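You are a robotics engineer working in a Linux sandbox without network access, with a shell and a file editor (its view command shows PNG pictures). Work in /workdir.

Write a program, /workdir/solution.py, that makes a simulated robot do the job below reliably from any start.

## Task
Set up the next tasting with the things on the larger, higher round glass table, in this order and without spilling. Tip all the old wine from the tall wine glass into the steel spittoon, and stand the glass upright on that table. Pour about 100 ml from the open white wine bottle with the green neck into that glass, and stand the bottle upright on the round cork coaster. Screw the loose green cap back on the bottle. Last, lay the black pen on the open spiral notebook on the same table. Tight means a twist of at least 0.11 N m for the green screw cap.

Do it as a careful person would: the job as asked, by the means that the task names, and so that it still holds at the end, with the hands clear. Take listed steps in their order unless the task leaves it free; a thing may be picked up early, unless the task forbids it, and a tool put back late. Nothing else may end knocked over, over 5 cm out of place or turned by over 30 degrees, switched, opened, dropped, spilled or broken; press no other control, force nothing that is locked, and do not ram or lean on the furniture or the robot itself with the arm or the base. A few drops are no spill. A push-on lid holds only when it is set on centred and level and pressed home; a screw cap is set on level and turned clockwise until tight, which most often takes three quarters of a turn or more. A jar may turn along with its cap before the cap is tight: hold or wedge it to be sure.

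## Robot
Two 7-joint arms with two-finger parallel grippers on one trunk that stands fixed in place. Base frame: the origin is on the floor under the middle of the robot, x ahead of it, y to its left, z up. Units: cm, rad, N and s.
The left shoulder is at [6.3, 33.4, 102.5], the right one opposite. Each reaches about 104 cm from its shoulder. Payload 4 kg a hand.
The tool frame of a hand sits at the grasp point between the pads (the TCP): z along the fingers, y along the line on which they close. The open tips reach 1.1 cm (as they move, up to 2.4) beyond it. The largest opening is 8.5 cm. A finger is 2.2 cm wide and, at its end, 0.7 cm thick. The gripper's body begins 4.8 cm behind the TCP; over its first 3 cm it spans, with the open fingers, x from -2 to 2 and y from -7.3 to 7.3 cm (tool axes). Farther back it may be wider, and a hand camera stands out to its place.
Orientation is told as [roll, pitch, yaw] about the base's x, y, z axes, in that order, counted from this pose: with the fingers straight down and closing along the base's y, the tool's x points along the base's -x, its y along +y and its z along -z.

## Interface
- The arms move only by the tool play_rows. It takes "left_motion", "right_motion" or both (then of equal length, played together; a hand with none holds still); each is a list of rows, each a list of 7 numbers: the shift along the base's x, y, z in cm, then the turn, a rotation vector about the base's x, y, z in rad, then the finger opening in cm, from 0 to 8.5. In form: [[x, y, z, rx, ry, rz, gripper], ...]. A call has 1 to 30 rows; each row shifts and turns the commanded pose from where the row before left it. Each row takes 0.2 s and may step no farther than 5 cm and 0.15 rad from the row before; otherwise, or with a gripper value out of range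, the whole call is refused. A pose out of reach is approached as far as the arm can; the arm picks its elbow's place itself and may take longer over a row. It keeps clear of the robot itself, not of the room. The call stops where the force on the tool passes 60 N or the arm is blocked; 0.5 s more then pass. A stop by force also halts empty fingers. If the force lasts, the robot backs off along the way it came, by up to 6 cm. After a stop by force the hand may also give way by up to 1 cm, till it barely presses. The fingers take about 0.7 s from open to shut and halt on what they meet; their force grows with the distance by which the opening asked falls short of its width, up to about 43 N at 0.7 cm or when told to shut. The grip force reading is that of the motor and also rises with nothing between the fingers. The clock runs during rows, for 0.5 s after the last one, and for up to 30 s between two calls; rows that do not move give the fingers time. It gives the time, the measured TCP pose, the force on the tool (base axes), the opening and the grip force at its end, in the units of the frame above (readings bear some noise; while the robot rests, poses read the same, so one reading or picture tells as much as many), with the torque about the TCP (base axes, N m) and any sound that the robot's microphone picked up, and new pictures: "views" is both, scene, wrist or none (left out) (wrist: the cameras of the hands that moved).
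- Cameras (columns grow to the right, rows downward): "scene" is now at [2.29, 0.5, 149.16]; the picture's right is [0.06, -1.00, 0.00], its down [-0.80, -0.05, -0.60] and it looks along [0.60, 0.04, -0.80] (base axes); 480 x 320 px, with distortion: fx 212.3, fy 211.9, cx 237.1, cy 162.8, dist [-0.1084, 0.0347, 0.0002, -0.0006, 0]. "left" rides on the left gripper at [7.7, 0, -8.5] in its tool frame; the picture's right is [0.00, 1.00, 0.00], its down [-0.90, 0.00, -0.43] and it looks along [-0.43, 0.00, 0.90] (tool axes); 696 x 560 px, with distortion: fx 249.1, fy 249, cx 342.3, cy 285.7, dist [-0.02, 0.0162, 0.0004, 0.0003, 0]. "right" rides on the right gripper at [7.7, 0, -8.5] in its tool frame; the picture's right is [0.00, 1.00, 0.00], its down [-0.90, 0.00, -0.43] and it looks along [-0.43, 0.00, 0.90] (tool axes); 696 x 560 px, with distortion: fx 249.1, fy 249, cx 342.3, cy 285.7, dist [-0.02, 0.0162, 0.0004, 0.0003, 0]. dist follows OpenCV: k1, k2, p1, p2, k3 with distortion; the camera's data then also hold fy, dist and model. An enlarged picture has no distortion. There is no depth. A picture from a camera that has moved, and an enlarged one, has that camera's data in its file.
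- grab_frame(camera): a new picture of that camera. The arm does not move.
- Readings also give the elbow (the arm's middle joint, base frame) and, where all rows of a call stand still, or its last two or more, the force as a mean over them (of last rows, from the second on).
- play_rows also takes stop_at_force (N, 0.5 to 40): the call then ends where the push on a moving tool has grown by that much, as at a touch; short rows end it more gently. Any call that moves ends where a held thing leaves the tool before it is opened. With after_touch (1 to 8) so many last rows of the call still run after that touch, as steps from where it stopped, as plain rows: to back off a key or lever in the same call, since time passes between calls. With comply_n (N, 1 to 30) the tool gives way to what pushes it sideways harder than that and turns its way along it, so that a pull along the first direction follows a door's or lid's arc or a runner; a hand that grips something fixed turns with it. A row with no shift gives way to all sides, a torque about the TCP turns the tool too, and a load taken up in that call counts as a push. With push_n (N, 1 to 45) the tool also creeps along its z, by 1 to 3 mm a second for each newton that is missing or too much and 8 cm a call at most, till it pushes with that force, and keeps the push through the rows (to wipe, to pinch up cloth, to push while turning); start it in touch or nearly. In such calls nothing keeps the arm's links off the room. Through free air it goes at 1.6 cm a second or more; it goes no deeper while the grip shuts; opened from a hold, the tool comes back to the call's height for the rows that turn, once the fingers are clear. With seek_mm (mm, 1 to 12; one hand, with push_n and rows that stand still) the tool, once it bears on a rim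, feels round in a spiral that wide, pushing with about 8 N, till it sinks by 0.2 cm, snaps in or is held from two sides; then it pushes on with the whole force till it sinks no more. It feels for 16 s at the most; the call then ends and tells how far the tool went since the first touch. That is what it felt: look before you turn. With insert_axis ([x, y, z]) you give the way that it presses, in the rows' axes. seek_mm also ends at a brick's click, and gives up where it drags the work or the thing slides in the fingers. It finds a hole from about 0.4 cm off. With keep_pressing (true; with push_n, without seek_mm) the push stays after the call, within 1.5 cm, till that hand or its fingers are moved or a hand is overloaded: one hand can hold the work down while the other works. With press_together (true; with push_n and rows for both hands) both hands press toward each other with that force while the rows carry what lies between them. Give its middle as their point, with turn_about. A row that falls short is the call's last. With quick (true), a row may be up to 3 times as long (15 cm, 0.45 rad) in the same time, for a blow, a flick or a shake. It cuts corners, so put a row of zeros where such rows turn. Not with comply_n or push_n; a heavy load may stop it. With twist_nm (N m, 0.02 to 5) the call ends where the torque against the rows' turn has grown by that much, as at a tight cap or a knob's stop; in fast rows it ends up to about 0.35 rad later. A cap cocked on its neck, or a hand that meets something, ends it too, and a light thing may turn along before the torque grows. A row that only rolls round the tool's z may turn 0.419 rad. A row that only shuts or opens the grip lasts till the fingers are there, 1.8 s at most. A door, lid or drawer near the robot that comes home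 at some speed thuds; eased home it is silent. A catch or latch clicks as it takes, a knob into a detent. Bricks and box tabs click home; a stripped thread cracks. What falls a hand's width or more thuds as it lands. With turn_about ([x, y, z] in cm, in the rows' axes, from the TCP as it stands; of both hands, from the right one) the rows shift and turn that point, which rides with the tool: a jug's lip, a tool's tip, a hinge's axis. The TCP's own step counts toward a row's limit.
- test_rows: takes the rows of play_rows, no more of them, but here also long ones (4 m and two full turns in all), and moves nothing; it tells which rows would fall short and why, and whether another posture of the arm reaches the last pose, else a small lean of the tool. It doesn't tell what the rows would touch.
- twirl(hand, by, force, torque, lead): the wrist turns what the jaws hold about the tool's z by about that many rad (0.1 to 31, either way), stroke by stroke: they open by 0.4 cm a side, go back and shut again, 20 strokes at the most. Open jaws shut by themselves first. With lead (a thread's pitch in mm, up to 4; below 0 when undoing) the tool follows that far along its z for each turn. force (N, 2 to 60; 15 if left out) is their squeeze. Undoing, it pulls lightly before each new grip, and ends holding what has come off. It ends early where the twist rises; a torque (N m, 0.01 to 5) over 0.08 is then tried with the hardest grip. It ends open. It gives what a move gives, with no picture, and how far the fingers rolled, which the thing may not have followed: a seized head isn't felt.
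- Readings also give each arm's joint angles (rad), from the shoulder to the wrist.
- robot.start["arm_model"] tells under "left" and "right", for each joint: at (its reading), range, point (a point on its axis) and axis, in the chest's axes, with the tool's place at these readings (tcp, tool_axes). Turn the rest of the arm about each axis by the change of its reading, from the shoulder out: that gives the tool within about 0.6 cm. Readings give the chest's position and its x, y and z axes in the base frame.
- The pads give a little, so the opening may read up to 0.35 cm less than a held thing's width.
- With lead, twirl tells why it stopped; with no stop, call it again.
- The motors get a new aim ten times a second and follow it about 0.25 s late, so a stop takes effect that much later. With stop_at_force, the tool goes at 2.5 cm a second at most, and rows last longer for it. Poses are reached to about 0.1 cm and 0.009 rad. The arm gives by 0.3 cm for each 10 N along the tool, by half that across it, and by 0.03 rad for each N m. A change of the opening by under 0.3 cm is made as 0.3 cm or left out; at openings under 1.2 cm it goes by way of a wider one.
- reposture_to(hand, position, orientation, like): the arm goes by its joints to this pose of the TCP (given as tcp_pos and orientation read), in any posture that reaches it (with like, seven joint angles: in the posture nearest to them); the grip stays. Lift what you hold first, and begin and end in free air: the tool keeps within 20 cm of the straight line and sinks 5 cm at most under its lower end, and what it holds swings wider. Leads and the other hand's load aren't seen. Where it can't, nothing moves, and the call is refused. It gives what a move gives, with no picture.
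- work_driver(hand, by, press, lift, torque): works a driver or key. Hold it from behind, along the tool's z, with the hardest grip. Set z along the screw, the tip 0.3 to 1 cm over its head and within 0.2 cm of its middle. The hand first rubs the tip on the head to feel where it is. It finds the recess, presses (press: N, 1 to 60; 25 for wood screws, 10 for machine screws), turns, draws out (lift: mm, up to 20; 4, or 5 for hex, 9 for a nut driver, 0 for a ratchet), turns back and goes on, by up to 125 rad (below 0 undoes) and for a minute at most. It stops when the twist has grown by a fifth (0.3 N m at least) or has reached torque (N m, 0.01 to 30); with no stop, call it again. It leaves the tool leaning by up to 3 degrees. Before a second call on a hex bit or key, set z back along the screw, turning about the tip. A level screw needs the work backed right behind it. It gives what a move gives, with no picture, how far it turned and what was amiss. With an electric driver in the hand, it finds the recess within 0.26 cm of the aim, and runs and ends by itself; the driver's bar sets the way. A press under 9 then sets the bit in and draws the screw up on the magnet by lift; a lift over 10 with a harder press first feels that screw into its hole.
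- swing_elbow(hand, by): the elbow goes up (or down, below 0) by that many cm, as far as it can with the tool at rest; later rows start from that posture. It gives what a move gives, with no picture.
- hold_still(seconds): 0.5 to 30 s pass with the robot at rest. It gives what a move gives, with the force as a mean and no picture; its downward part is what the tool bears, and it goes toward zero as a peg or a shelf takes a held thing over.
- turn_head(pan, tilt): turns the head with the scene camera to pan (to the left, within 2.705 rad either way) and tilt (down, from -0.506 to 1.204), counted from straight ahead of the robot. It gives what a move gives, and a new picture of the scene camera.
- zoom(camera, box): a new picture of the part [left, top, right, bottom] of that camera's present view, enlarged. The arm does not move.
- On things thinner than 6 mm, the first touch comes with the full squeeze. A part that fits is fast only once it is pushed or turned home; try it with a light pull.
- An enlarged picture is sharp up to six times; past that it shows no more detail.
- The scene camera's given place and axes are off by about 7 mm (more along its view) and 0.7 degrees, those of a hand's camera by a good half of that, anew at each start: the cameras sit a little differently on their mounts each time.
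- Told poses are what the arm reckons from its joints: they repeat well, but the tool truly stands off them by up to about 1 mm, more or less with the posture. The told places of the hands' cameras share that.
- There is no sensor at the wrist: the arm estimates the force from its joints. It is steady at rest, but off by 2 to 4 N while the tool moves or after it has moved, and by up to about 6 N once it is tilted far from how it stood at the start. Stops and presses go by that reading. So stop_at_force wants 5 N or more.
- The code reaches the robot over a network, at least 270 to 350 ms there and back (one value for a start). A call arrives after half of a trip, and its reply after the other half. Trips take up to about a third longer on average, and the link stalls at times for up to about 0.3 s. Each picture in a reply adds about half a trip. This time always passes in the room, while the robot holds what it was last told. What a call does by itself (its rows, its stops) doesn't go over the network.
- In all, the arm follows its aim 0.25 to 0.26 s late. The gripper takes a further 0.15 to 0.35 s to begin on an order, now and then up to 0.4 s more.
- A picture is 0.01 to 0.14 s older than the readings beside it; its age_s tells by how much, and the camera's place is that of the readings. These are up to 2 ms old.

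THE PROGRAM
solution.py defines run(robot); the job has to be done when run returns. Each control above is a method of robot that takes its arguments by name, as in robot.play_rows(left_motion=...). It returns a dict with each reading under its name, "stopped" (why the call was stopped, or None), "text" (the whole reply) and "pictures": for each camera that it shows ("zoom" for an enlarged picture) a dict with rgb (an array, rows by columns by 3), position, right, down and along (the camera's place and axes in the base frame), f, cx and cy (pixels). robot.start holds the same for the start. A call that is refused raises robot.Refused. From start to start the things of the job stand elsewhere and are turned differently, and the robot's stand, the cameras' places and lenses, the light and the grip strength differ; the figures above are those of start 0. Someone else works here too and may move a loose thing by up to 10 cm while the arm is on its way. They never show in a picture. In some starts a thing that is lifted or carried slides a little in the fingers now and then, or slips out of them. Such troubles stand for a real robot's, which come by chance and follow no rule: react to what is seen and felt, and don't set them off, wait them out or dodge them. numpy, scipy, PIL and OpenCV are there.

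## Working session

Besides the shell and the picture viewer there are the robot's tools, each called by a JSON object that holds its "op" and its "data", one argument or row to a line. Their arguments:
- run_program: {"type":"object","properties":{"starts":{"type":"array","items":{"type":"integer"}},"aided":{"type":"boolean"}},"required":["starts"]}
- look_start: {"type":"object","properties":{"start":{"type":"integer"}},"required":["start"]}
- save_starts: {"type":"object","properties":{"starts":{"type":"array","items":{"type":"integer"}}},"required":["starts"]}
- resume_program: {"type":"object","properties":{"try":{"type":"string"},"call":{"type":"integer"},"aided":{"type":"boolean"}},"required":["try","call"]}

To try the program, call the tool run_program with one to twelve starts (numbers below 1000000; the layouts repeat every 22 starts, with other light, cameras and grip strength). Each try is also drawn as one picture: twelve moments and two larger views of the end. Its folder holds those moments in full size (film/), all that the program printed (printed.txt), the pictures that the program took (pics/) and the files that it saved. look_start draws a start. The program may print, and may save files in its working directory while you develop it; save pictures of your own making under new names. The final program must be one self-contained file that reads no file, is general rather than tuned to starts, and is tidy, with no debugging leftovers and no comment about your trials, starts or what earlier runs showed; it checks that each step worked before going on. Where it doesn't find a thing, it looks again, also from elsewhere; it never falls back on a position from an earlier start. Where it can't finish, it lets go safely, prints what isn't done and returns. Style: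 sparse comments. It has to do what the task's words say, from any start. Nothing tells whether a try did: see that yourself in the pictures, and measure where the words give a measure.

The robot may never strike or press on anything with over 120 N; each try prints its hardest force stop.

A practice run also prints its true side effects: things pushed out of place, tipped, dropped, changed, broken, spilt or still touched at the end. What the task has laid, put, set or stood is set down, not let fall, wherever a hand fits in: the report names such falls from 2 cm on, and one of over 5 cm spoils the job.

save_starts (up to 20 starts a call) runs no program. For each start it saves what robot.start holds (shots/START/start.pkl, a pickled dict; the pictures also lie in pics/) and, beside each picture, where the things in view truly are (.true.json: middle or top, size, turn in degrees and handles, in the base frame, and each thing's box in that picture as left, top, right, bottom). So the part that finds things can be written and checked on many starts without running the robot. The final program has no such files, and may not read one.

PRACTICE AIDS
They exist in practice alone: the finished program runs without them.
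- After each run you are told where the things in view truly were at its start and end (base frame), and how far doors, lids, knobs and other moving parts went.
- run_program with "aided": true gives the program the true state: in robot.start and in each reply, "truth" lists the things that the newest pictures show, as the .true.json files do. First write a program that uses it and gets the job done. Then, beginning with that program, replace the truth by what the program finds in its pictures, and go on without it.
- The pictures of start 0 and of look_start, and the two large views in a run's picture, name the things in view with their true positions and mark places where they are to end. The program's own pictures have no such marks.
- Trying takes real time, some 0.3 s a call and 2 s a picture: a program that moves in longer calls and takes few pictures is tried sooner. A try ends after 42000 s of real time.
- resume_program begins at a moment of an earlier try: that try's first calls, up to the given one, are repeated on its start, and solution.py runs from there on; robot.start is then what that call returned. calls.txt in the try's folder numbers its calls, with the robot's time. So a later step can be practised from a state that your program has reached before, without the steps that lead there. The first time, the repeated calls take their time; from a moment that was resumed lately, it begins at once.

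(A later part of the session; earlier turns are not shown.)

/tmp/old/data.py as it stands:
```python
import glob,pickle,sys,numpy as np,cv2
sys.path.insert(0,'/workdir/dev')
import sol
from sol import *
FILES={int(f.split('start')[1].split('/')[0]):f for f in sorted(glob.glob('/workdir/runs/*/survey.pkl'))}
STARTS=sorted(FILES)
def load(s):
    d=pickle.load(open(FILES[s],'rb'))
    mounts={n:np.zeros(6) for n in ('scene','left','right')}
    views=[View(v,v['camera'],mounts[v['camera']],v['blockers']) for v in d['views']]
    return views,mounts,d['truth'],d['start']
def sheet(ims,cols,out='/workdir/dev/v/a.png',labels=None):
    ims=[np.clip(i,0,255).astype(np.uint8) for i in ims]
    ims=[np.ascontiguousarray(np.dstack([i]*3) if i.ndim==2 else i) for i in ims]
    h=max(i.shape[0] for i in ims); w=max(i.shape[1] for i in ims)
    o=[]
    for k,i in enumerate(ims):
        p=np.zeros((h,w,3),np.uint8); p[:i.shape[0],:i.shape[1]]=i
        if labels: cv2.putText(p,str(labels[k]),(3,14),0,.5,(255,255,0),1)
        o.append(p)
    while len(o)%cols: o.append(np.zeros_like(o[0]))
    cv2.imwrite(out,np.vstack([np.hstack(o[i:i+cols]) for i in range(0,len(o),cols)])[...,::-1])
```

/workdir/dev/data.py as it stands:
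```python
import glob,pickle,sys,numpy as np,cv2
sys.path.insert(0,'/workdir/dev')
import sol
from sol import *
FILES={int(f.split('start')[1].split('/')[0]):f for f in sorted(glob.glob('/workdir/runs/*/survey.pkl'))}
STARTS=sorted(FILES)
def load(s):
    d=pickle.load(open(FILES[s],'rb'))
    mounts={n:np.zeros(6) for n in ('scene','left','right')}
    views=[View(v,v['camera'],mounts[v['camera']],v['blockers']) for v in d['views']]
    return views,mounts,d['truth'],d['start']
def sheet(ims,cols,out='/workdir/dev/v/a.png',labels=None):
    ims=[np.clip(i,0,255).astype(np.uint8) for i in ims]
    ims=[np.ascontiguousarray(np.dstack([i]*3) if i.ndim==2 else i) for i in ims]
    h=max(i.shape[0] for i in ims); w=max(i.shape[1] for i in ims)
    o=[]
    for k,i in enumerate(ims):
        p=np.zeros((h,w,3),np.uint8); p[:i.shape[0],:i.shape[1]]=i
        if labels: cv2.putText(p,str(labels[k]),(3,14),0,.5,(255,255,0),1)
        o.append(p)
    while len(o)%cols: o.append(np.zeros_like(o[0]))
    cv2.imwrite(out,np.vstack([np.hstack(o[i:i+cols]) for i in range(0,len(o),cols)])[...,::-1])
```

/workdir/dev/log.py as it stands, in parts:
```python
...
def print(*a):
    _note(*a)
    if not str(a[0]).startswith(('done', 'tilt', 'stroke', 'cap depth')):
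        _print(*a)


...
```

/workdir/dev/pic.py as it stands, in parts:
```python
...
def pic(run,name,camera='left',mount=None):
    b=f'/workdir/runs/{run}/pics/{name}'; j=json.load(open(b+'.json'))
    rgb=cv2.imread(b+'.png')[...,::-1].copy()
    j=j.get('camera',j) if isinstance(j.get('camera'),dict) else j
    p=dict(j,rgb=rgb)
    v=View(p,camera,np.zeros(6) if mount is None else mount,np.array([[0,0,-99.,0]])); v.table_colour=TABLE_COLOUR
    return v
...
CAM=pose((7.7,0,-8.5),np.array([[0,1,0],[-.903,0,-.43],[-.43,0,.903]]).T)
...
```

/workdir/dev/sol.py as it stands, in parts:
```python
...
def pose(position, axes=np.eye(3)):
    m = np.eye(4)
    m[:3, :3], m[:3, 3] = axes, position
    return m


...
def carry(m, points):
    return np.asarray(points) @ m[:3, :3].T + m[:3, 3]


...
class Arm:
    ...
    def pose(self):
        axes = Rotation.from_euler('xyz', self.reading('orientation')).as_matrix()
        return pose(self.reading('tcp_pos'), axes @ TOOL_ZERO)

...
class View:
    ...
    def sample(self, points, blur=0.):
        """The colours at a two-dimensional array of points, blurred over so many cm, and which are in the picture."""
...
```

```bash
cd /workdir; cat dev/src/30_view.py dev/src/35_fit.py; ls; ls dev; cat dev/g19.py dev/pic.py
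```

```text
# ---------------------------------------------------------------- pictures

def hidden(eye, points, balls, cylinders):
    """Which points one of the balls or cylinders hides from the eye."""
    rays = (points.reshape(-1, 3) - eye).astype(np.float32)
    length = norm(rays, axis=1)
    covered = np.zeros(len(rays), bool)
    offsets, size = balls[:, :3] - eye, balls[:, 3] + .25
    distance = norm(offsets, axis=1)
    for offset, d, r in zip(offsets.astype(np.float32), distance, size):
        if d > r + .5:
            covered |= (rays @ offset > length * np.sqrt(d * d - r * r)) & (length > d - r)
    rise = np.where(np.abs(rays[:, 2]) < 1e-4, 1e-4, rays[:, 2])
    flat = (rays[:, :2] ** 2).sum(1) + 1e-6
    for x, y, r, bottom, top in cylinders:
        offset = (np.array([x, y]) - eye[:2]).astype(np.float32)
        ends = (bottom - eye[2]) / rise, (top - eye[2]) / rise
        enter, leave = np.maximum(np.minimum(*ends), 0), np.minimum(np.maximum(*ends), 1)
        t = np.clip(rays[:, :2] @ offset / flat, enter, leave)
        covered |= (enter < leave) & (((rays[:, :2] * t[:, None] - offset) ** 2).sum(1) < (r + .3) ** 2)
    return covered.reshape(points.shape[:-1])


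class View:
    """A picture with its camera. `mount` is that camera's error and `drift` this view's: shifts and turns."""

    def __init__(self, picture, camera, mount, blockers):
        self.camera, self.mount, self.drift, self.blockers = camera, mount, np.zeros(6), blockers
        self.rgb = picture['rgb'].astype(np.float32)
        self.told_position = np.array(picture['position'], float)
        self.told_axes = Rotation.from_matrix([picture['right'], picture['down'], picture['along']]).as_matrix()
        self.focal = np.array([picture['f'], picture.get('fy', picture['f'])])
        self.centre = np.array([picture['cx'], picture['cy']])
        self.dist = np.array(picture.get('dist', np.zeros(5)))
        self.table_colour = TABLE_COLOUR
        self.blurred = {}

    @property
    def position(self):
        return self.told_position + (self.mount + self.drift)[:3] @ self.told_axes

    def project(self, points):
        local = (points - self.position) @ self.told_axes.T @ spun((self.mount + self.drift)[3:])
        xy = np.clip(local[..., :2] / np.maximum(local[..., 2:], 1e-3), -3, 3)
        if self.dist.any():
            x, y = xy[..., 0], xy[..., 1]
            (k1, k2, p1, p2, _), r = self.dist, x * x + y * y
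            xy = xy * (1 + k1 * r + k2 * r * r)[..., None]
            xy += np.stack([2 * p1 * x * y + p2 * (r + 2 * x * x), p1 * (r + 2 * y * y) + 2 * p2 * x * y], -1)
        return xy * self.focal + self.centre

    def pixel_size(self, point):
        return float(norm(point - self.position) / self.focal[0])

    def sample(self, points, blur=0.):
        """The colours at a two-dimensional array of points, blurred over so many cm, and which are in the picture."""
        sigma = round(max(.6, blur / self.pixel_size(points.reshape(-1, 3).mean(0))), 1)
        if sigma not in self.blurred:
            self.blurred[sigma] = cv2.GaussianBlur(self.rgb, (0, 0), sigma)
        uv = self.project(points).astype(np.float32)
        inside = ((uv > 1) & (uv < np.array(self.rgb.shape[1::-1]) - 2)).all(-1)
        return cv2.remap(self.blurred[sigma], uv, None, cv2.INTER_LINEAR, borderMode=cv2.BORDER_REPLICATE), inside

    def tint(self, colours):
        """Log colours relative to the table top's."""
        return np.log(colours + 12) - np.log(self.table_colour + 12)

    def hidden(self, points, cylinders=()):
        return hidden(self.position, points, self.blockers, cylinders)


class Cameras:
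    def __init__(self, link, arms):
        self.link, self.arms = link, arms
        self.mounts = {name: np.zeros(6) for name in CAMERAS}
        self.wide = {name: self.view(link.robot.start['pictures'][name], name) for name in self.mounts}
        self.start_poses = {name: arm.pose for name, arm in arms.items()}
        self.own = {name: View(link.robot.start['pictures'][name], name, self.mounts[name], np.zeros((0, 4)))
                    for name in HANDS}

    def fingers(self, reach):
        """Each hand's open fingers as its own camera saw them at the start."""
        return [Sighting(self.own[name], 'fingers', self.start_poses[name], reach, ()) for name in HANDS]

    def find_fingers(self):
        """Shifts the hands' cameras to where the pale side of each finger lies between darker parts."""
        shifts = np.mgrid[-12:13, -12:13, -20:21].reshape(3, -1).T * .08
        pairs = [((4.55, z), (4.33, z)) for z in (-2.5, -1.5, -.5, .3)] + [((4.8, z), (5.1, z)) for z in (-2.5, -1.2)]
        pairs += [((y, -2.5), (y, -2.95)) for y in (4.55, 4.7, 4.85)]
        points = np.array([(1.1, side * y, z) for pair in pairs for side in (-1, 1) for y, z in pair])
        for name, view in self.own.items():
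            tool = self.start_poses[name]
            light = np.log(view.sample(carry(tool, points + shifts[:, None]))[0].mean(-1) + 12)
            contrast = np.minimum(light[:, ::2] - light[:, 1::2], .3).sum(1) - .1 * norm(shifts, axis=1) ** 2
            self.mounts[name][:3] = -view.told_axes @ tool[:3, :3] @ shifts[contrast.argmax()]

    def view(self, picture, camera, subject=None):
        return View(picture, camera, self.mounts[camera], np.vstack([arm.balls(subject) for arm in self.arms.values()]))

    def on_tool(self, camera):
        """The pose of a hand's camera in its tool frame."""
        view = self.wide[camera]
        return inv(self.start_poses[camera]) @ pose(view.told_position, view.told_axes.T)

    def motion(self, camera):
        """How a camera has moved since the start."""
        return self.arms[camera].pose @ inv(self.start_poses[camera]) if camera in HANDS else np.eye(4)

    def eye(self, camera):
        return carry(self.motion(camera), self.wide[camera].position)

    def in_sight(self, camera, points, cylinders, subject=None):
        wide = self.wide[camera]
        uv = wide.project(carry(inv(self.motion(camera)), points))
        blockers = np.vstack([arm.balls(subject) for arm in self.arms.values()])
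        return ((uv > 0) & (uv < wide.rgb.shape[1::-1])).all(1) & ~hidden(self.eye(camera), points, blockers, cylinders)

    def look(self, camera, points, subject=None):
        """A picture enlarged on the points, or None if they are outside the camera's field."""
        wide, points = self.wide[camera], carry(inv(self.motion(camera)), points)
        size = np.array(wide.rgb.shape[1::-1])
        uv = wide.project(points)
        low, high = np.clip(uv.min(0), 0, size), np.clip(uv.max(0), 0, size)
        if (high - low).min() < 3:
            return None
        half = size / 2 * np.clip(((high - low) / size).max(), 1 / 6, 1)
        middle = np.clip((low + high) / 2, half, size - half)
        box = [int(round(v)) for v in (*(middle - half), *(middle + half))]
        if half[0] > .42 * size[0]:
            return self.view(self.link('grab_frame', camera=camera)['pictures'][camera], camera, subject)
        return self.view(self.link('zoom', camera=camera, box=box)['pictures']['zoom'], camera, subject)


def around(xy, radius, bottom, top):
    """Points on a cylinder, to aim a camera at."""
    rim = radius * heading(np.arange(0, 360, 30))
    return np.vstack([at(xy, bottom) + rim, at(xy, top) + rim])
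# ---------------------------------------------------------------- finding things

# What marks a thing out, as a function of its tint; each is about 1 on the thing and 0 or less on the table.
def green(t):
    return (t[..., 1] - np.maximum(t[..., 0], t[..., 2])) / .3


def orange(t):
    return np.minimum((t[..., 0] - t[..., 2]) / .7, (t[..., 0] - t[..., 1]) / .35)


def bright(t):
    return t[..., :2].mean(-1) / .2


def dark(t):
    return -t.mean(-1) / 1.2


def black(t):
    return np.clip(dark(t) * 2.5 - 1.9, 0, 1)


def thin(t):
    return cv2.morphologyEx(dark(t), cv2.MORPH_TOPHAT, cv2.getStructuringElement(cv2.MORPH_ELLIPSE, (9, 9))) * 2.5


def outline(name, eye):
    """A thing's edges as seen from eye, in its own frame. Each part: its mark, points, outward directions, tangents."""
    def ring(mark, r, z, n, side=0):
        """A level circle, or only its near (1) or far (-1) part, where it bounds a wall."""
        out = heading(np.arange(n) * 360 / n)
        out = out[side * (out @ eye - r) >= 0]
        return mark, r * out + z * UP, out - side * UP / 2, np.cross(UP, out)

    def walls(mark, r0, z0, r1, z1, n):
        r, z = np.tile(np.linspace((r0, z0), (r1, z1), n), (2, 1)).T
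        slope = (r1 - r0) / (z1 - z0)
        cosine = (r - slope * (z - eye[2])) / np.hypot(*eye[:2])
        out = heading(bearing(eye) + np.repeat([-1, 1], n) * np.degrees(np.arccos(cosine.clip(-1, 1))))
        keep = abs(cosine) < .9
        return mark, (r[:, None] * out + z[:, None] * UP)[keep], out[keep], (slope * out + UP)[keep]

    def line(mark, a, b, out, n):
        return mark, np.linspace(a, b, n), np.tile(out, (n, 1)), np.tile(b - a, (n, 1))

    if name == 'fingers':
        edges = [(bright, (1.1, 4.42, -2.4), (1.1, 4.42, .3), (0, -1, 0)),
                 (bright, (1.1, 4.93, -2.4), (1.1, 4.93, -.6), (0, 1, 0)),
                 (None, (1.1, 4.55, -2.67), (1.1, 4.85, -2.67), -UP),
                 (None, (-1.08, 4.25, -2.2), (-1.08, 4.25, .3), (-1, 0, 0)),
                 (None, (-.5, 4.25, 1.05), (.5, 4.25, 1.05), UP)]
        return [line(mark, *np.multiply(points, (1, side, 1)), 8) for mark, *points in edges for side in (-1, 1)]
    if name == 'table':
        return [ring(bright, TABLE_R, 0, 90, -1), ring(bright, TABLE_R, -.4, 90, 1)]
    if name == 'coaster':
        return [ring(orange, COASTER_R - .04, COASTER_H, 40)]
    if name == 'cap':
        return [ring(green, CAP_R - .06, CAP_H - .05, 20, -1), ring(green, CAP_R - .06, 0, 20, 1),
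                walls(green, CAP_R, .3, CAP_R, CAP_H - .3, 4)]
    if name == 'bottle' and np.hypot(*eye[:2]) < 11 and eye[2] > BOTTLE_H:
        return [ring(green, NECK_R, SLEEVE[0], 60, 1), ring(lambda t: -green(t), MOUTH_R, SLEEVE[1], 60, 1)]
    if name == 'bottle':
        return [ring(green, NECK_R, SLEEVE[0], 24, 1), walls(green, NECK_R, SLEEVE[0] + .4, NECK_R, SLEEVE[1] - .4, 12),
                walls(None, BOTTLE_R, 2, BOTTLE_R, 19, 10)]
    if name == 'spittoon':
        return [ring(black, 5.92, SPITTOON_H, 48, -1), ring(black, 5.98, SPITTOON_H + .1, 48, 1),
                ring(None, SPITTOON_FOOT_R, 0, 30, 1), walls(None, 5.53, 1, 6.09, 7.5, 8),
                walls(None, 6.14, 8.5, 6.28, 19, 8)]
    if name == 'glass':
        from_above = eye[2] - 12 > np.hypot(*eye[:2]) / 2
        belly = ring(None, 4.2, 12.35, 24, 1) if from_above else walls(None, 1.3, 9.76, 3.5, 11.29, 12)
        return [ring(None, FOOT_R, .15, 36), ring(None, RIM_R - .04, GLASS_H, 20), belly,
                walls(None, 4.11, 14, 2.85, GLASS_H - .6, 12), walls(None, .32, 2.5, .32, 7.5, 8)]
    if name == 'pen':
        side, half = unit(np.cross([1, 0, 0], eye - PEN_R * UP)), np.array([.35 * PEN_LENGTH, 0, 0])
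        return [line(dark, PEN_R * (UP + out) - half, PEN_R * (UP + out) + half, out, 14) for out in (-side, side)]
    corners = np.array([(1, 1, 2), (-1, 1, 2), (-1, -1, 2), (1, -1, 2)]) * (*BOOK_SIZE, PAGE_H) / 2
    return [line(bright, .95 * a + .05 * b, .05 * a + .95 * b, (a + b) * (1, 1, 0), 14)
            for a, b in zip(corners, np.roll(corners, -1, 0))]


class Sighting:
    """How strong an edge one view shows at each offset across a thing's outline."""

    def __init__(self, view, name, place, reach, cylinders):
        self.view, self.name = view, name
        marks, *parts = zip(*outline(name, carry(inv(place), view.position)))
        part = np.repeat(np.arange(len(marks)), [len(p) for p in parts[0]])
        points, outward, tangents = (np.vstack(p) @ place[:3, :3].T for p in parts)
        points += place[:3, 3]
        normals = unit(np.cross(tangents, points - view.position))
        normals *= np.sign((normals * outward).sum(1, keepdims=True))
        self.pixel = view.pixel_size(points.mean(0))
        self.step = max(self.pixel / 2, .02)
        n = int(np.ceil(reach / self.step))
        self.offsets = np.arange(-n, n + 1) * self.step
        across = np.arange(-n - 4, n + 5)[:, None] * self.step
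        colours, inside = view.sample(points[:, None] + normals[:, None] * across)
        strength = norm(colours[:, 2:-6] - colours[:, 6:-2], axis=-1) / norm(view.table_colour) / .03
        for i, mark in enumerate(marks):
            if mark:
                marked = mark(view.tint(colours[part == i]))
                strength[part == i] *= np.clip((marked[:, :-8] - marked[:, 8:]) * 4 - .6, 0, 1) / 2
        seen = inside[:, n + 4] & ~view.hidden(points, cylinders)
        self.points, self.normals, self.strength = points[seen], normals[seen], (strength * inside[:, 4:-4])[seen]
        self.part = part[seen]

    def edges(self):
        """The offset of the best edge at each point, and whether there is one."""
        rows = np.arange(len(self.points))
        nearness = 1 - .5 * (self.offsets / self.offsets[-1]) ** 2
        k = (np.sqrt(self.strength) * nearness).argmax(1).clip(1, len(self.offsets) - 2)
        before, peak, after = (self.strength[rows, k + i] for i in (-1, 0, 1))
        fine = (before - after) / np.minimum(before - 2 * peak + after, -1e-6) / 2
        return self.offsets[k] + fine.clip(-1, 1) * self.step, (peak > 1) & (abs(fine) < 1)

    def agreement(self, shifts):
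        """How much edge lies on the outline after each of the shifts."""
        k = np.rint((shifts @ self.normals.T - self.offsets[0]) / self.step).astype(int).clip(0, len(self.offsets) - 1)
        return (self.strength / (1 + self.strength))[np.arange(len(self.points)), k].sum(1)


def adjust(sightings, places, priors, mounts=None, frame=None):
    """One robust least-squares step that moves the places, and the cameras' mounts if given, onto the edges seen.

    priors gives for each thing its expected place and how far it may be off: three shifts and three turns,
    in that frame if one is given.
    """
    frames = {name: pose(places[name][:3, 3]) if frame is None else frame for name in priors}
    errors = {s.view: (s.view.drift, DRIFT[s.view.camera]) for s in sightings if s.name in priors}
    errors.update({name: (mount, MOUNT_ERROR[name]) for name, mount in (mounts or {}).items()})
    keys = [*priors, *errors]
    column = {key: slice(6 * i, 6 * i + 6) for i, key in enumerate(keys)}
    spread, known = np.zeros(6 * len(keys)), np.zeros(6 * len(keys))
    for name, (expected, freedom) in priors.items():
        back = inv(frames[name]) @ expected @ inv(places[name]) @ frames[name]
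        spread[column[name]], known[column[name]] = freedom, np.concatenate(difference(np.eye(4), back))
    for key, (error, size) in errors.items():
        spread[column[key]], known[column[key]] = size, -error
    blocks, offsets = [], []
    for s in sightings:
        offset, found = s.edges()
        points, normals = s.points[found], s.normals[found]
        block = np.zeros((len(points), len(spread)))
        for key in {s.name, s.view, s.view.camera} & {*keys}:
            sign, m = (1, frames[key]) if key in priors else (-1, pose(s.view.position, s.view.told_axes.T))
            block[:, column[key]] = sign * np.hstack([normals @ m[:3, :3],
                                                      np.cross(points - m[:3, 3], normals) @ m[:3, :3]])
        noise = np.hypot(EDGE_ERROR.get(s.name, .04), s.pixel / 2)
        blocks.append(block * spread / noise)
        offsets.append(offset[found] / noise)
    a, b = np.vstack(blocks), np.concatenate(offsets)
    prior = known / np.maximum(spread, 1e-9) * (spread > 0)
    step = np.zeros(len(spread))
    for softness in (8, 4, 2, 1.5, 1, 1, 1):
        weights = .3 / (1 + ((b - a @ step) / softness) ** 2)
        step = np.linalg.solve((a.T * weights) @ a + np.eye(len(step)), (a.T * weights) @ b + prior)
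    step *= spread
    for name in priors:
        shift, spin = np.split(step[column[name]], 2)
        places[name] = frames[name] @ pose(shift, spun(spin)) @ inv(frames[name]) @ places[name]
    for key, (error, _) in errors.items():
        error += step[column[key]]


class Chart:
    """A square map of a level plane, on which the views vote for where a thing is."""

    def __init__(self, centre, half, z, cell=.4):
        self.cell, steps = cell, np.arange(-half, half, cell)
        self.points = np.stack(np.broadcast_arrays(centre[0] + steps[:, None], centre[1] + steps, z), -1)
        self.radius = np.hypot(steps[:, None], steps)

    def distance(self, x, y):
        return norm(self.points[..., :2] - (x, y), axis=-1)

    def stencil(self, half, yaw=0.):
        """Coordinates along and across yaw, for a kernel."""
        n = int(half / self.cell)
        x, y = np.mgrid[-n:n + 1, -n:n + 1] * self.cell
        c, s, _ = heading(yaw)
        return c * x + s * y, c * y - s * x

    def layers(self, views, cylinders):
        for view in views:
            colours, inside = view.sample(self.points, self.cell / 2)
            if inside.any():
                yield view.tint(colours), inside & ~view.hidden(self.points, cylinders)

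    def evidence(self, views, mark, cylinders=()):
        """From -1 to 1 for each view that sees a cell, summed; and the number of those views."""
        votes, count = np.zeros((2, *self.radius.shape))
        for tint, seen in self.layers(views, cylinders):
            votes += seen * np.clip(2 * mark(tint) - 1, -1, 1)
            count += seen
        return votes, count

    @staticmethod
    def mean(votes, kernel):
        return cv2.filter2D(votes, -1, kernel / kernel.sum(), borderType=cv2.BORDER_CONSTANT)

    def blob(self, votes, inner, outer):
        return self.mean(votes, inner) - self.mean(votes, outer & ~inner) / 2

    def disc(self, votes, radius, margin):
        r = np.hypot(*self.stencil(radius + margin))
        return self.blob(votes, r < radius, r < radius + margin)

    def circle(self, views, radius, cylinders, contrast):
        """How well edges of any kind line up on a circle round each cell."""
        x, y = self.stencil(radius + 1)
        band = np.exp(-((np.hypot(x, y) - radius) / self.cell / 1.2) ** 2)
        kernel = band / band.sum() * np.exp(-2j * np.arctan2(y, x))
        field = np.zeros(self.radius.shape, complex)
        for tint, seen in self.layers(views, cylinders):
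            dx, dy = np.gradient(tint, axis=(0, 1))
            squared = ((dx + 1j * dy) ** 2).sum(-1)
            field += seen * squared / (abs(squared) + contrast ** 2)
        real, imaginary = (cv2.filter2D(part(field).copy(), -1, part(kernel).copy()) for part in (np.real, np.imag))
        return real - imaginary

    def peaks(self, scores, yaws=(0,), count=3):
        """The best places on a stack of score maps, one map for each yaw."""
        best, found = np.max(scores, 0), []
        for _ in range(count):
            cell = np.unravel_index(best.argmax(), best.shape)
            found.append(pose(at(self.points[cell], TABLE_Z), turn(UP, yaws[np.argmax([s[cell] for s in scores])])))
            best = np.where(norm(self.points - self.points[cell], axis=-1) < 2, -np.inf, best)
        return found
dev
pics
runs
shots
solution.py
start0
__pycache__
base0.py
build.sh
c1.py
cal.py
cam.py
cock.py
data.py
dmp.py
drop.py
dry.py
e1.py
e2.py
e23.py
e24.py
e3.py
e4.py
e5.py
e6.py
ed.py
f1.py
f2.py
f3.py
fake.py
g1.py
g10.py
g11.py
g12.py
g13.py
g14.py
g15.py
g16.py
g17.py
g18.py
g19.py
g2.py
g3.py
g4.py
g5.py
g6.py
g7.py
g8.py
g9.py
kin.py
lay2.py
layouts.py
lg.sh
log.py
mockall.sh
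mont.py
moved.py
n1.py
pic.py
prof.py
rep.py
semi.py
seq.py
sol.py
sol_old.py
solution_027.py
solution_028.py
src
src_bak_017
src_bak_018
src_bak_021
src_bak_022
src_bak_025
src_bak_027
src_bak_028
src_old1
t1.py
t2.py
t3.py
t4.py
t5.py
t6.py
t7.py
t8.py
t9.py
t_dose.py
upto.py
v
vol.py
z1.py
z2.py
z3.py
z4.py
z5.py
exec(open('g18.py').read().split('for run,g')[0])
ims=[];lab=[]
for run,g in G.items():
    out=[]
    for f in sorted(os.listdir(f'/workdir/runs/{run}/pics')):
        if f.endswith('left.json'):
            v=pic(run,f[:-5]); t=pose(v.told_position,v.told_axes.T)@inv(CAM); d=at(g,0)-at(t[:2,3],0)
            if t[2,0]>.97 and 15.3<norm(d)<16.8 and 82<t[2,3]<83.2: out.append((v,round(bearing(t[:3,2])-bearing(d))))
    for v,s in (out[0],out[-1]):
        ims.append(cv2.resize(v.rgb[:520,150:540],None,fx=.5,fy=.5,interpolation=cv2.INTER_AREA)); lab.append(f'{run[-3:]} s{s}')
sheet(ims,8,labels=lab)
from data import *
import json
def pic(run,name,camera='left',mount=None):
    b=f'/workdir/runs/{run}/pics/{name}'; j=json.load(open(b+'.json'))
    rgb=cv2.imread(b+'.png')[...,::-1].copy()
    j=j.get('camera',j) if isinstance(j.get('camera'),dict) else j
    p=dict(j,rgb=rgb)
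    v=View(p,camera,np.zeros(6) if mount is None else mount,np.array([[0,0,-99.,0]])); v.table_colour=TABLE_COLOUR
    return v
def overlay(v,name,place,im=None,k=1,col=(255,0,0)):
    im=cv2.resize(v.rgb.astype(np.uint8),None,fx=k,fy=k) if im is None else im
    for part in outline(name,carry(np.linalg.inv(place),v.position)):
        if len(part[1]):
            for u in v.project(carry(place,part[1])): cv2.circle(im,(int((u[0]+.5)*k),int((u[1]+.5)*k)),1,col,-1)
    return im
CAM=pose((7.7,0,-8.5),np.array([[0,1,0],[-.903,0,-.43],[-.43,0,.903]]).T)
def load_run(run,names,arms={}):
    """views with own-hand blockers and shared mounts"""
    M={c:np.zeros(6) for c in CAMERAS}; V={}
    for n in names:
        v=pic(run,n); p=v.told_position
        v.camera='scene' if p[2]>140 and p[0]<10 else 'left' if (n.endswith('left') or p[1]>8) else 'right'; v.mount=M[v.camera]; V[n]=v
    return V,M
```

```bash
cd /workdir; ls runs | tail -20; d=runs/028_start142; ls $d; cat $d/printed.txt; grep -n "" $d/calls.txt | sed -n 95,200p | cut -c1-170; cat dev/g18.py
```

```text
025_start110
025_start111
025_start129
025_start130
026_start132
026_start133
026_start134
026_start135
027_start136
027_start137
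027_start138
027_start139
027_start140
027_start141
028_start142
028_start143
028_start144
028_start145
028_start146
028_start147
calls.txt
film
film.png
pics
printed.txt
solution.py
Stopped because the bottle is empty. Not done: pouring 100 ml; standing the bottle on the coaster; setting the cap on the bottle; screwing the cap tight; laying the pen on the notebook; seeing that the spittoon is in its place; looking it all over with the hands away.
Setback: the spittoon has been moved.
95:95 174.6 s zoom
96:96 175.8 s play_rows
97:97 176.1 s zoom
98:98 177.3 s play_rows
99:99 177.6 s zoom
100:100 178.8 s play_rows
101:101 179.1 s zoom
102:102 180.3 s play_rows
103:103 180.7 s zoom
104:104 181.8 s play_rows
105:105 182.2 s zoom
106:106 183.4 s play_rows
107:107 183.7 s zoom
108:108 184.9 s play_rows
109:109 185.2 s zoom
110:110 186.4 s play_rows
111:111 186.7 s zoom
112:112 187.9 s play_rows
113:113 188.2 s zoom
114:114 189.4 s play_rows
115:115 189.8 s zoom
116:116 190.9 s play_rows
117:117 191.3 s zoom
118:118 192.6 s play_rows
119:119 192.9 s zoom
120:120 194.1 s play_rows
121:121 194.4 s zoom
122:122 196.4 s play_rows
123:123 196.7 s zoom
124:124 197.9 s play_rows
125:125 198.2 s zoom
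126:126 199.4 s play_rows
127:127 199.7 s zoom
128:128 200.9 s play_rows
129:129 201.2 s zoom
130:130 202.6 s play_rows
131:131 202.9 s zoom
132:132 204.1 s play_rows
133:133 204.4 s zoom
134:134 210.7 s play_rows
135:135 211.6 s test_rows
136:136 223.5 s play_rows
137:137 223.9 s zoom
138:138 224.3 s grab_frame
139:139 224.8 s grab_frame
140:140 225.7 s zoom
141:141 226.1 s grab_frame
142:142 227.4 s test_rows
143:143 229.6 s play_rows
144:144 229.9 s zoom
145:145 230.4 s grab_frame
146:146 230.9 s grab_frame
147:147 234.0 s play_rows
148:148 235.5 s play_rows
149:149 236.9 s play_rows
150:150 238.9 s play_rows
151:151 242.2 s play_rows
152:152 246.1 s play_rows
from pic import *
import os
# skew actually used in the real runs: left hand's yaw at the upright pose against the way to the glass
G={'026_start132':(48.5,-19),'026_start133':(39.2,-6.1),'026_start134':(48.5,-9),'026_start135':(50.2,-10.5),'027_start136':(42.1,-2.1),'027_start137':(37.3,-12.1),'027_start138':(47.1,-17.3),'027_start139':(46.9,-8.7),'027_start140':(31.1,-10.2),'027_start141':(31.1,-5.4),'028_start142':(55.8,-21.2),'028_start143':(35.5,-18.3),'028_start144':(42.2,-17.1),'028_start145':(29.9,-3.1),'028_start146':(50,-15.5),'028_start147':(40.9,-15.1)}
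for run,g in G.items():
    out=[]
    for f in sorted(os.listdir(f'/workdir/runs/{run}/pics')):
        if f.endswith('left.json'):
            v=pic(run,f[:-5]); t=pose(v.told_position,v.told_axes.T)@inv(CAM); d=at(g,0)-at(t[:2,3],0)
            if t[2,0]>.97 and 15.3<norm(d)<16.8 and 82<t[2,3]<83.2: out.append((f[:3],round(bearing(d)),round(bearing(t[:3,2])-bearing(d))))
    print(run,out)
```

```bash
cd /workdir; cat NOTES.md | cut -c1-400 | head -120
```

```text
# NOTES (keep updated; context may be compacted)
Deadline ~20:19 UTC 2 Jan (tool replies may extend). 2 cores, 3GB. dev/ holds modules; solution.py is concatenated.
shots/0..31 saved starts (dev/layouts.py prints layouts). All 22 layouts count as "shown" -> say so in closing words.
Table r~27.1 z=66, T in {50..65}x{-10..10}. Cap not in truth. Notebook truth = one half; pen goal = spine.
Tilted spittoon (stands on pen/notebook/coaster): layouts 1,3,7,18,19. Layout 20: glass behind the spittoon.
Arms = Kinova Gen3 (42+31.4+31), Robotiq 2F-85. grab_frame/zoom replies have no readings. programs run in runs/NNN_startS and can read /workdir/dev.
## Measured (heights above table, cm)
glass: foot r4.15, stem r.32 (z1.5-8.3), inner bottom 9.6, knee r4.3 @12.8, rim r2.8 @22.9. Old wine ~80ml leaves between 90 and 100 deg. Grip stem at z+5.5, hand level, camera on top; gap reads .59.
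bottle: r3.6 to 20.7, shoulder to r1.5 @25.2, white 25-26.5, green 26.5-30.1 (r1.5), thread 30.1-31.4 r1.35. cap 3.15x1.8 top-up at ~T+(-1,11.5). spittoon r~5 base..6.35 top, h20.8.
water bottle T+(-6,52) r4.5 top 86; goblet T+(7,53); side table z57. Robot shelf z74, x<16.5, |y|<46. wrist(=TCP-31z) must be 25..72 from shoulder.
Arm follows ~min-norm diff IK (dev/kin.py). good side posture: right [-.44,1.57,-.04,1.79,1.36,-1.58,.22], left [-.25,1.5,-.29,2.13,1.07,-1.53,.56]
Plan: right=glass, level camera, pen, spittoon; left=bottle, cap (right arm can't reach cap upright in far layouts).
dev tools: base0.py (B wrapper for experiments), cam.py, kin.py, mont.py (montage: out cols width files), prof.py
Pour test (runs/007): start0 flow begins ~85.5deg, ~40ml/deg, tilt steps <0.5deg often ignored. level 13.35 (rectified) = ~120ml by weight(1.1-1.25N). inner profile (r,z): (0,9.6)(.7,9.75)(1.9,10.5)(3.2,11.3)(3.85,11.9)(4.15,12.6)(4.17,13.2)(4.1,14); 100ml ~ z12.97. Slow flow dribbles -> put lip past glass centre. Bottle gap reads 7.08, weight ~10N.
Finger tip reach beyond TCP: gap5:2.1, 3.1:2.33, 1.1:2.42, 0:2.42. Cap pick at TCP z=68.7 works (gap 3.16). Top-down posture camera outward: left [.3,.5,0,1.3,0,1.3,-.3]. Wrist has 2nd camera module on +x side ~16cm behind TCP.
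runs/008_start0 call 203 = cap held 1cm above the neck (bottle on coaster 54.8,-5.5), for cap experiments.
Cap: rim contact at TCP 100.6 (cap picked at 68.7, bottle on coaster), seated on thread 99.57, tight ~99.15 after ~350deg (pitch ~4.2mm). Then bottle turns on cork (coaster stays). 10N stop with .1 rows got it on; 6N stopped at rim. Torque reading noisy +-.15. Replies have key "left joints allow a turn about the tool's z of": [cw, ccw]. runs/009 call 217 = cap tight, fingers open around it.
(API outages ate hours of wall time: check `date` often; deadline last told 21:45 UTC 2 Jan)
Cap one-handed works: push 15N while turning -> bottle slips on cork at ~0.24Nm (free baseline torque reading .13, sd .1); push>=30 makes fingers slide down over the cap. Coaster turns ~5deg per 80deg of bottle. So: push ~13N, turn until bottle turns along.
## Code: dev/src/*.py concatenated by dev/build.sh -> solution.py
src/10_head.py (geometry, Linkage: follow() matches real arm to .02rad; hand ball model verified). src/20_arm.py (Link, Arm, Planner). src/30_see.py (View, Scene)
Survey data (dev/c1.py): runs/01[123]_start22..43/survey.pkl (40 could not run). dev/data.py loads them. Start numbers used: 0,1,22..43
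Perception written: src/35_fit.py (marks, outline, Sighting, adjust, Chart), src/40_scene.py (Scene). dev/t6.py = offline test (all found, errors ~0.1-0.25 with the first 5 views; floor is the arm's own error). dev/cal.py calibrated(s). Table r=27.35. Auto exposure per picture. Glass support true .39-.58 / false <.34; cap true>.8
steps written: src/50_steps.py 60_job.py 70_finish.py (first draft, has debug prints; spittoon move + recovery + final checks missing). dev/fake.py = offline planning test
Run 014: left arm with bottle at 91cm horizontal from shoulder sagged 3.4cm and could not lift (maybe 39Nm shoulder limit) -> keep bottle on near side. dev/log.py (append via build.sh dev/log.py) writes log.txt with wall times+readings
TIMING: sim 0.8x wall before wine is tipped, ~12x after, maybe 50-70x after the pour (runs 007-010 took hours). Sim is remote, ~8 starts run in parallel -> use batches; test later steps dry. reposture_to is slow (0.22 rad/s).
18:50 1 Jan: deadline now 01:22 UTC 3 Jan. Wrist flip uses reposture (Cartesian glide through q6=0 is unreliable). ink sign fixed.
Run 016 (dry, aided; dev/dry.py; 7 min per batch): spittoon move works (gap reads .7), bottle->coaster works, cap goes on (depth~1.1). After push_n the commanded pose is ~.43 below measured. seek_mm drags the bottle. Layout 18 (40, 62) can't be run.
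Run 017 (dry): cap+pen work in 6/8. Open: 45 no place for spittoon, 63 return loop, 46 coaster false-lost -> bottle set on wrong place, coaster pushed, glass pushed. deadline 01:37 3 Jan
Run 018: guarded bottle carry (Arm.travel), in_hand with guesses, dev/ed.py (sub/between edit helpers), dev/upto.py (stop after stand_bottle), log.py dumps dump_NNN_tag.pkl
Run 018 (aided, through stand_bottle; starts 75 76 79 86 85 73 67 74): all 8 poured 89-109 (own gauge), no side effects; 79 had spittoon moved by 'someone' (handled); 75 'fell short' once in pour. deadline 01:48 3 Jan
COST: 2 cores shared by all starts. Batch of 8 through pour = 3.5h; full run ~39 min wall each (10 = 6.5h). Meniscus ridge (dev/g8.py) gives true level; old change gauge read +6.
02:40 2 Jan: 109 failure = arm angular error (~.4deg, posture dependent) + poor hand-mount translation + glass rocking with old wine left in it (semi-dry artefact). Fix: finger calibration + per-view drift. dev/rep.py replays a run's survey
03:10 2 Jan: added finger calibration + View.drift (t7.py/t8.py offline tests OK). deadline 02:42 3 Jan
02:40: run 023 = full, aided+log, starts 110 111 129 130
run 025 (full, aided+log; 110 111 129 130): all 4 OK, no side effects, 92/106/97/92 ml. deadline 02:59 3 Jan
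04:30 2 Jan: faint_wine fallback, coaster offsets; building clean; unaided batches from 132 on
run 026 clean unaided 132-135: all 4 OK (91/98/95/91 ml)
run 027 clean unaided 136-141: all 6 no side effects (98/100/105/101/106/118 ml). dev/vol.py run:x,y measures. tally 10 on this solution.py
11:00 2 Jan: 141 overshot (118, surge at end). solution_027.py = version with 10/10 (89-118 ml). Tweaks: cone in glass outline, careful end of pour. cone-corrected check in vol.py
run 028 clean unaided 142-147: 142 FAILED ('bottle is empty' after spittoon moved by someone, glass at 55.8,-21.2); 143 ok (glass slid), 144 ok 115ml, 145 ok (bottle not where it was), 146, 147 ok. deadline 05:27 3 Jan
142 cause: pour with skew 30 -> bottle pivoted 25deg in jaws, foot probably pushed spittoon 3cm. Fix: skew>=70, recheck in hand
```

```bash
cd /workdir/dev; sed -n 48,96p ../runs/028_start142/calls.txt | tr '\n' ';'; echo; cat > g20.py <<'E'
from pic import *
import os,sys
from mont import *
E
cat mont.py | head -30; grep -n "def sheet" -A14 data.py; ls ../runs/028_start142/pics | grep left.png | tr '\n' ' '; ls ../runs/027_start139/pics | grep left.png | tr '\n' ' '
```

```text
48 103.8 s zoom;49 104.3 s zoom;50 104.7 s zoom;51 105.4 s grab_frame;52 105.9 s zoom;53 107.5 s test_rows;54 110.3 s play_rows;55 110.6 s zoom;56 111.1 s zoom;57 111.6 s grab_frame;58 115.9 s play_rows;59 117.5 s play_rows;60 120.2 s play_rows;61 120.6 s zoom;62 121.0 s zoom;63 121.5 s zoom;64 122.0 s zoom;65 122.5 s zoom;66 123.0 s grab_frame;67 123.7 s test_rows;68 126.9 s play_rows;69 127.2 s zoom;70 127.7 s grab_frame;71 128.2 s grab_frame;72 128.9 s zoom;73 129.4 s zoom;74 132.3 s play_rows;75 134.5 s play_rows;76 137.0 s play_rows;77 137.3 s zoom;78 137.8 s grab_frame;79 138.2 s grab_frame;80 139.4 s test_rows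;81 143.6 s play_rows;82 144.6 s test_rows;83 161.7 s play_rows;84 162.0 s zoom;85 162.5 s grab_frame;86 162.9 s grab_frame;87 166.2 s play_rows;88 166.6 s zoom;89 167.0 s zoom;90 167.5 s zoom;91 168.0 s zoom;92 172.8 s play_rows;93 173.1 s zoom;94 174.3 s play_rows;95 174.6 s zoom;96 175.8 s play_rows;
import sys,cv2,numpy as np,glob
# usage: mont.py out cols width files...
out,cols,w=sys.argv[1],int(sys.argv[2]),int(sys.argv[3]); ims=[]
for f in sys.argv[4:]:
    i=cv2.imread(f); h=int(w*.81); s=min(w/i.shape[1],h/i.shape[0]); i=cv2.resize(i,None,fx=s,fy=s,interpolation=cv2.INTER_AREA if s<1 else cv2.INTER_CUBIC)
    o=np.zeros((h,w,3),np.uint8); o[:min(h,i.shape[0]),:min(w,i.shape[1])]=i[:h,:w]; cv2.putText(o,f.split('/')[-1][:-4],(4,16),0,.5,(0,255,255),1); ims.append(o)
while len(ims)%cols: ims.append(np.zeros_like(ims[0]))
cv2.imwrite(out,np.vstack([np.hstack(ims[i:i+cols]) for i in range(0,len(ims),cols)]))
12:def sheet(ims,cols,out='/workdir/dev/v/a.png',labels=None):
13-    ims=[np.clip(i,0,255).astype(np.uint8) for i in ims]
14-    ims=[np.ascontiguousarray(np.dstack([i]*3) if i.ndim==2 else i) for i in ims]
15-    h=max(i.shape[0] for i in ims); w=max(i.shape[1] for i in ims)
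16-    o=[]
17-    for k,i in enumerate(ims):
18-        p=np.zeros((h,w,3),np.uint8); p[:i.shape[0],:i.shape[1]]=i
19-        if labels: cv2.putText(p,str(labels[k]),(3,14),0,.5,(255,255,0),1)
20-        o.append(p)
21-    while len(o)%cols: o.append(np.zeros_like(o[0]))
22-    cv2.imwrite(out,np.vstack([np.hstack(o[i:i+cols]) for i in range(0,len(o),cols)])[...,::-1])
000_left.png 086_left.png 095_left.png 104_left.png 162_left.png 165_left.png 169_left.png 000_left.png 086_left.png 095_left.png 103_left.png 156_left.png 162_left.png 188_left.png 
```

```bash
cd /workdir; python3 dev/mont.py dev/v/a.png 4 440 runs/028_start142/pics/{086,095,104,162}_left.png runs/027_start139/pics/{086,095,103,156}_left.png $(ls runs/028_start146/pics/*_left.png | sed -n 2,5p); ls runs/028_start142/pics | sed -n 150,230p | grep png | tr '\n' ' '
```

```text
149_zoom.png 151_zoom.png 153_zoom.png 156_zoom.png 161_zoom.png 162_left.png 163_right.png 164_zoom.png 165_left.png 168_zoom.png 169_left.png 170_right.png 
```

View /workdir/dev/v/a.png

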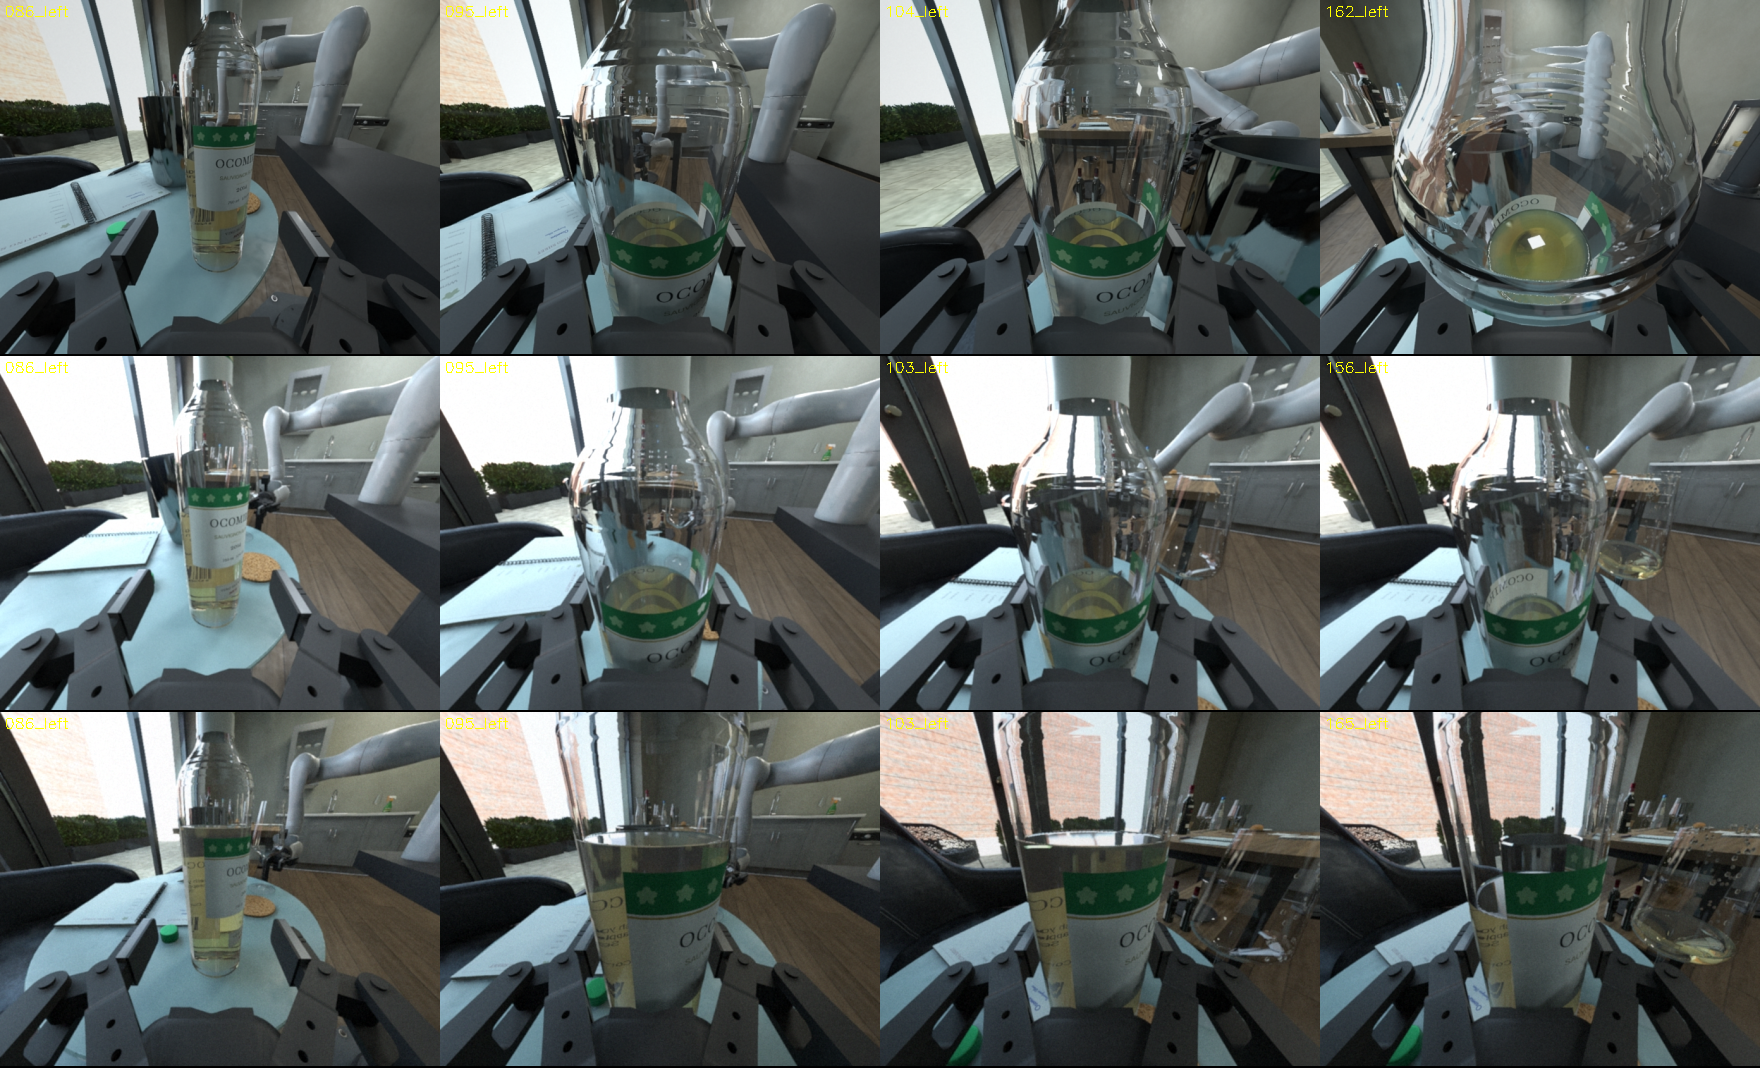

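```bash
cd /workdir/dev; cat > g20.py <<'E'
from pic import *
import os,sys
runs=sorted(r for r in os.listdir('/workdir/runs') if r[:3] in ('026','027','028'))
for run in runs:
    out=[]
    for f in sorted(os.listdir(f'/workdir/runs/{run}/pics')):
        if f.endswith('left.json'):
            v=pic(run,f[:-5]); t=pose(v.told_position,v.told_axes.T)@inv(CAM)
            if t[2,0]<.97 or t[2,3]>100: continue
            # near wall of a bottle in the jaws (or 9 cm ahead)
            best=None
            for ahead in (0,9):
                xs=np.arange(-6,14,.05)
                ang=np.radians(np.arange(-60,61,4))
                P=np.stack(np.broadcast_arrays(xs[:,None],3.65*np.sin(ang),ahead-3.65*np.cos(ang)),-1)
                c,ins=v.sample(carry(t,P))
                l=np.log(c+12); g=((l[...,1]-np.maximum(l[...,0],l[...,2]))>.25)&ins
                n=g.sum(1)
                if n.max()>=6:
                    rows=np.flatnonzero(n>=.5*n.max())
                    if ahead==(9 if abs(t[2,3]-78)<.8 else 0): best=(ahead,xs[rows.min()],xs[rows.max()])
            if best: out.append(f'{f[:3]} z{t[2,3]:.1f} a{best[0]} band {best[1]:.1f}..{best[2]:.1f}')
    print(run,' | '.join(out))
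E
python3 g20.py
```

```text
026_start132 086 z78.0 a9 band 4.4..6.0 | 095 z81.4 a0 band 3.9..5.8 | 103 z82.4 a0 band 3.9..5.8 | 169 z82.4 a0 band 3.9..5.8 | 174 z82.0 a0 band 3.9..5.8
026_start133 087 z78.0 a9 band 4.4..5.9 | 105 z82.4 a0 band 4.1..5.8 | 159 z82.5 a0 band 4.1..5.8 | 165 z82.1 a0 band 4.1..6.3
026_start134 087 z77.9 a9 band 4.1..5.5 | 096 z81.4 a0 band 4.0..5.5 | 104 z82.2 a0 band 4.0..5.5 | 155 z82.3 a0 band 4.0..5.5 | 160 z81.6 a0 band 4.0..5.5
026_start135 087 z78.0 a9 band 6.0..6.4 | 096 z81.4 a0 band 6.6..6.9 | 104 z82.4 a0 band 6.6..6.9 | 157 z82.5 a0 band 6.4..6.9 | 163 z81.9 a0 band 6.3..6.9
027_start136 086 z78.1 a9 band 5.0..6.5 | 095 z81.5 a0 band 4.7..6.4 | 103 z82.5 a0 band 4.7..6.4 | 158 z82.5 a0 band 4.7..6.4 | 164 z82.2 a0 band 4.7..6.4
027_start137 089 z78.0 a9 band 4.2..5.7 | 098 z81.4 a0 band 4.0..5.6 | 108 z82.5 a0 band 4.0..5.6 | 162 z82.5 a0 band 3.9..5.6 | 168 z81.9 a0 band 3.9..5.6
027_start138 086 z78.0 a9 band 4.0..5.3 | 095 z81.5 a0 band 4.2..5.5 | 103 z82.4 a0 band 4.2..5.5 | 163 z82.4 a0 band 4.2..5.5 | 168 z81.9 a0 band 4.2..5.5
027_start139 086 z78.0 a9 band 4.1..5.6 | 095 z81.5 a0 band -0.2..1.6 | 103 z82.4 a0 band -0.8..1.3 | 156 z82.4 a0 band -0.8..1.2 | 162 z85.7 a0 band -0.9..1.2
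027_start140 087 z77.9 a9 band 4.3..5.5 | 096 z81.4 a0 band 3.8..5.4 | 104 z82.4 a0 band 3.8..5.4 | 164 z82.5 a0 band 3.8..5.4 | 170 z82.1 a0 band 3.8..5.4
027_start141 086 z78.0 a9 band 4.4..5.8 | 095 z81.4 a0 band 4.2..5.8 | 104 z82.5 a0 band 3.7..5.3 | 165 z82.6 a0 band 3.7..5.3 | 170 z82.5 a0 band 3.7..5.3
028_start142 086 z78.1 a9 band 4.4..6.0 | 095 z81.5 a0 band 0.2..2.1 | 104 z82.5 a0 band 0.2..2.1
028_start143 
028_start144 159 z82.4 a0 band 6.3..6.8 | 165 z82.1 a0 band 6.2..6.8
028_start145 108 z82.4 a0 band 6.8..7.0 | 169 z82.4 a0 band 6.5..7.0 | 174 z81.9 a0 band 6.5..7.0 | 186 z78.2 a9 band 5.6..6.4 | 191 z78.6 a9 band 5.8..6.6 | 200 z82.0 a0 band 6.5..7.0 | 205 z82.1 a0 band 6.5..7.0
028_start146 086 z77.9 a9 band 4.6..6.1 | 095 z81.4 a0 band 4.6..6.1 | 103 z82.3 a0 band 4.6..6.1 | 165 z82.4 a0 band 4.6..6.0 | 170 z81.7 a0 band 4.5..6.0
028_start147 087 z78.0 a9 band 4.4..6.0 | 096 z81.4 a0 band 4.0..6.4 | 104 z82.4 a0 band 4.0..6.5 | 157 z82.4 a0 band 4.0..6.4 | 163 z81.9 a0 band 4.0..6.5
```

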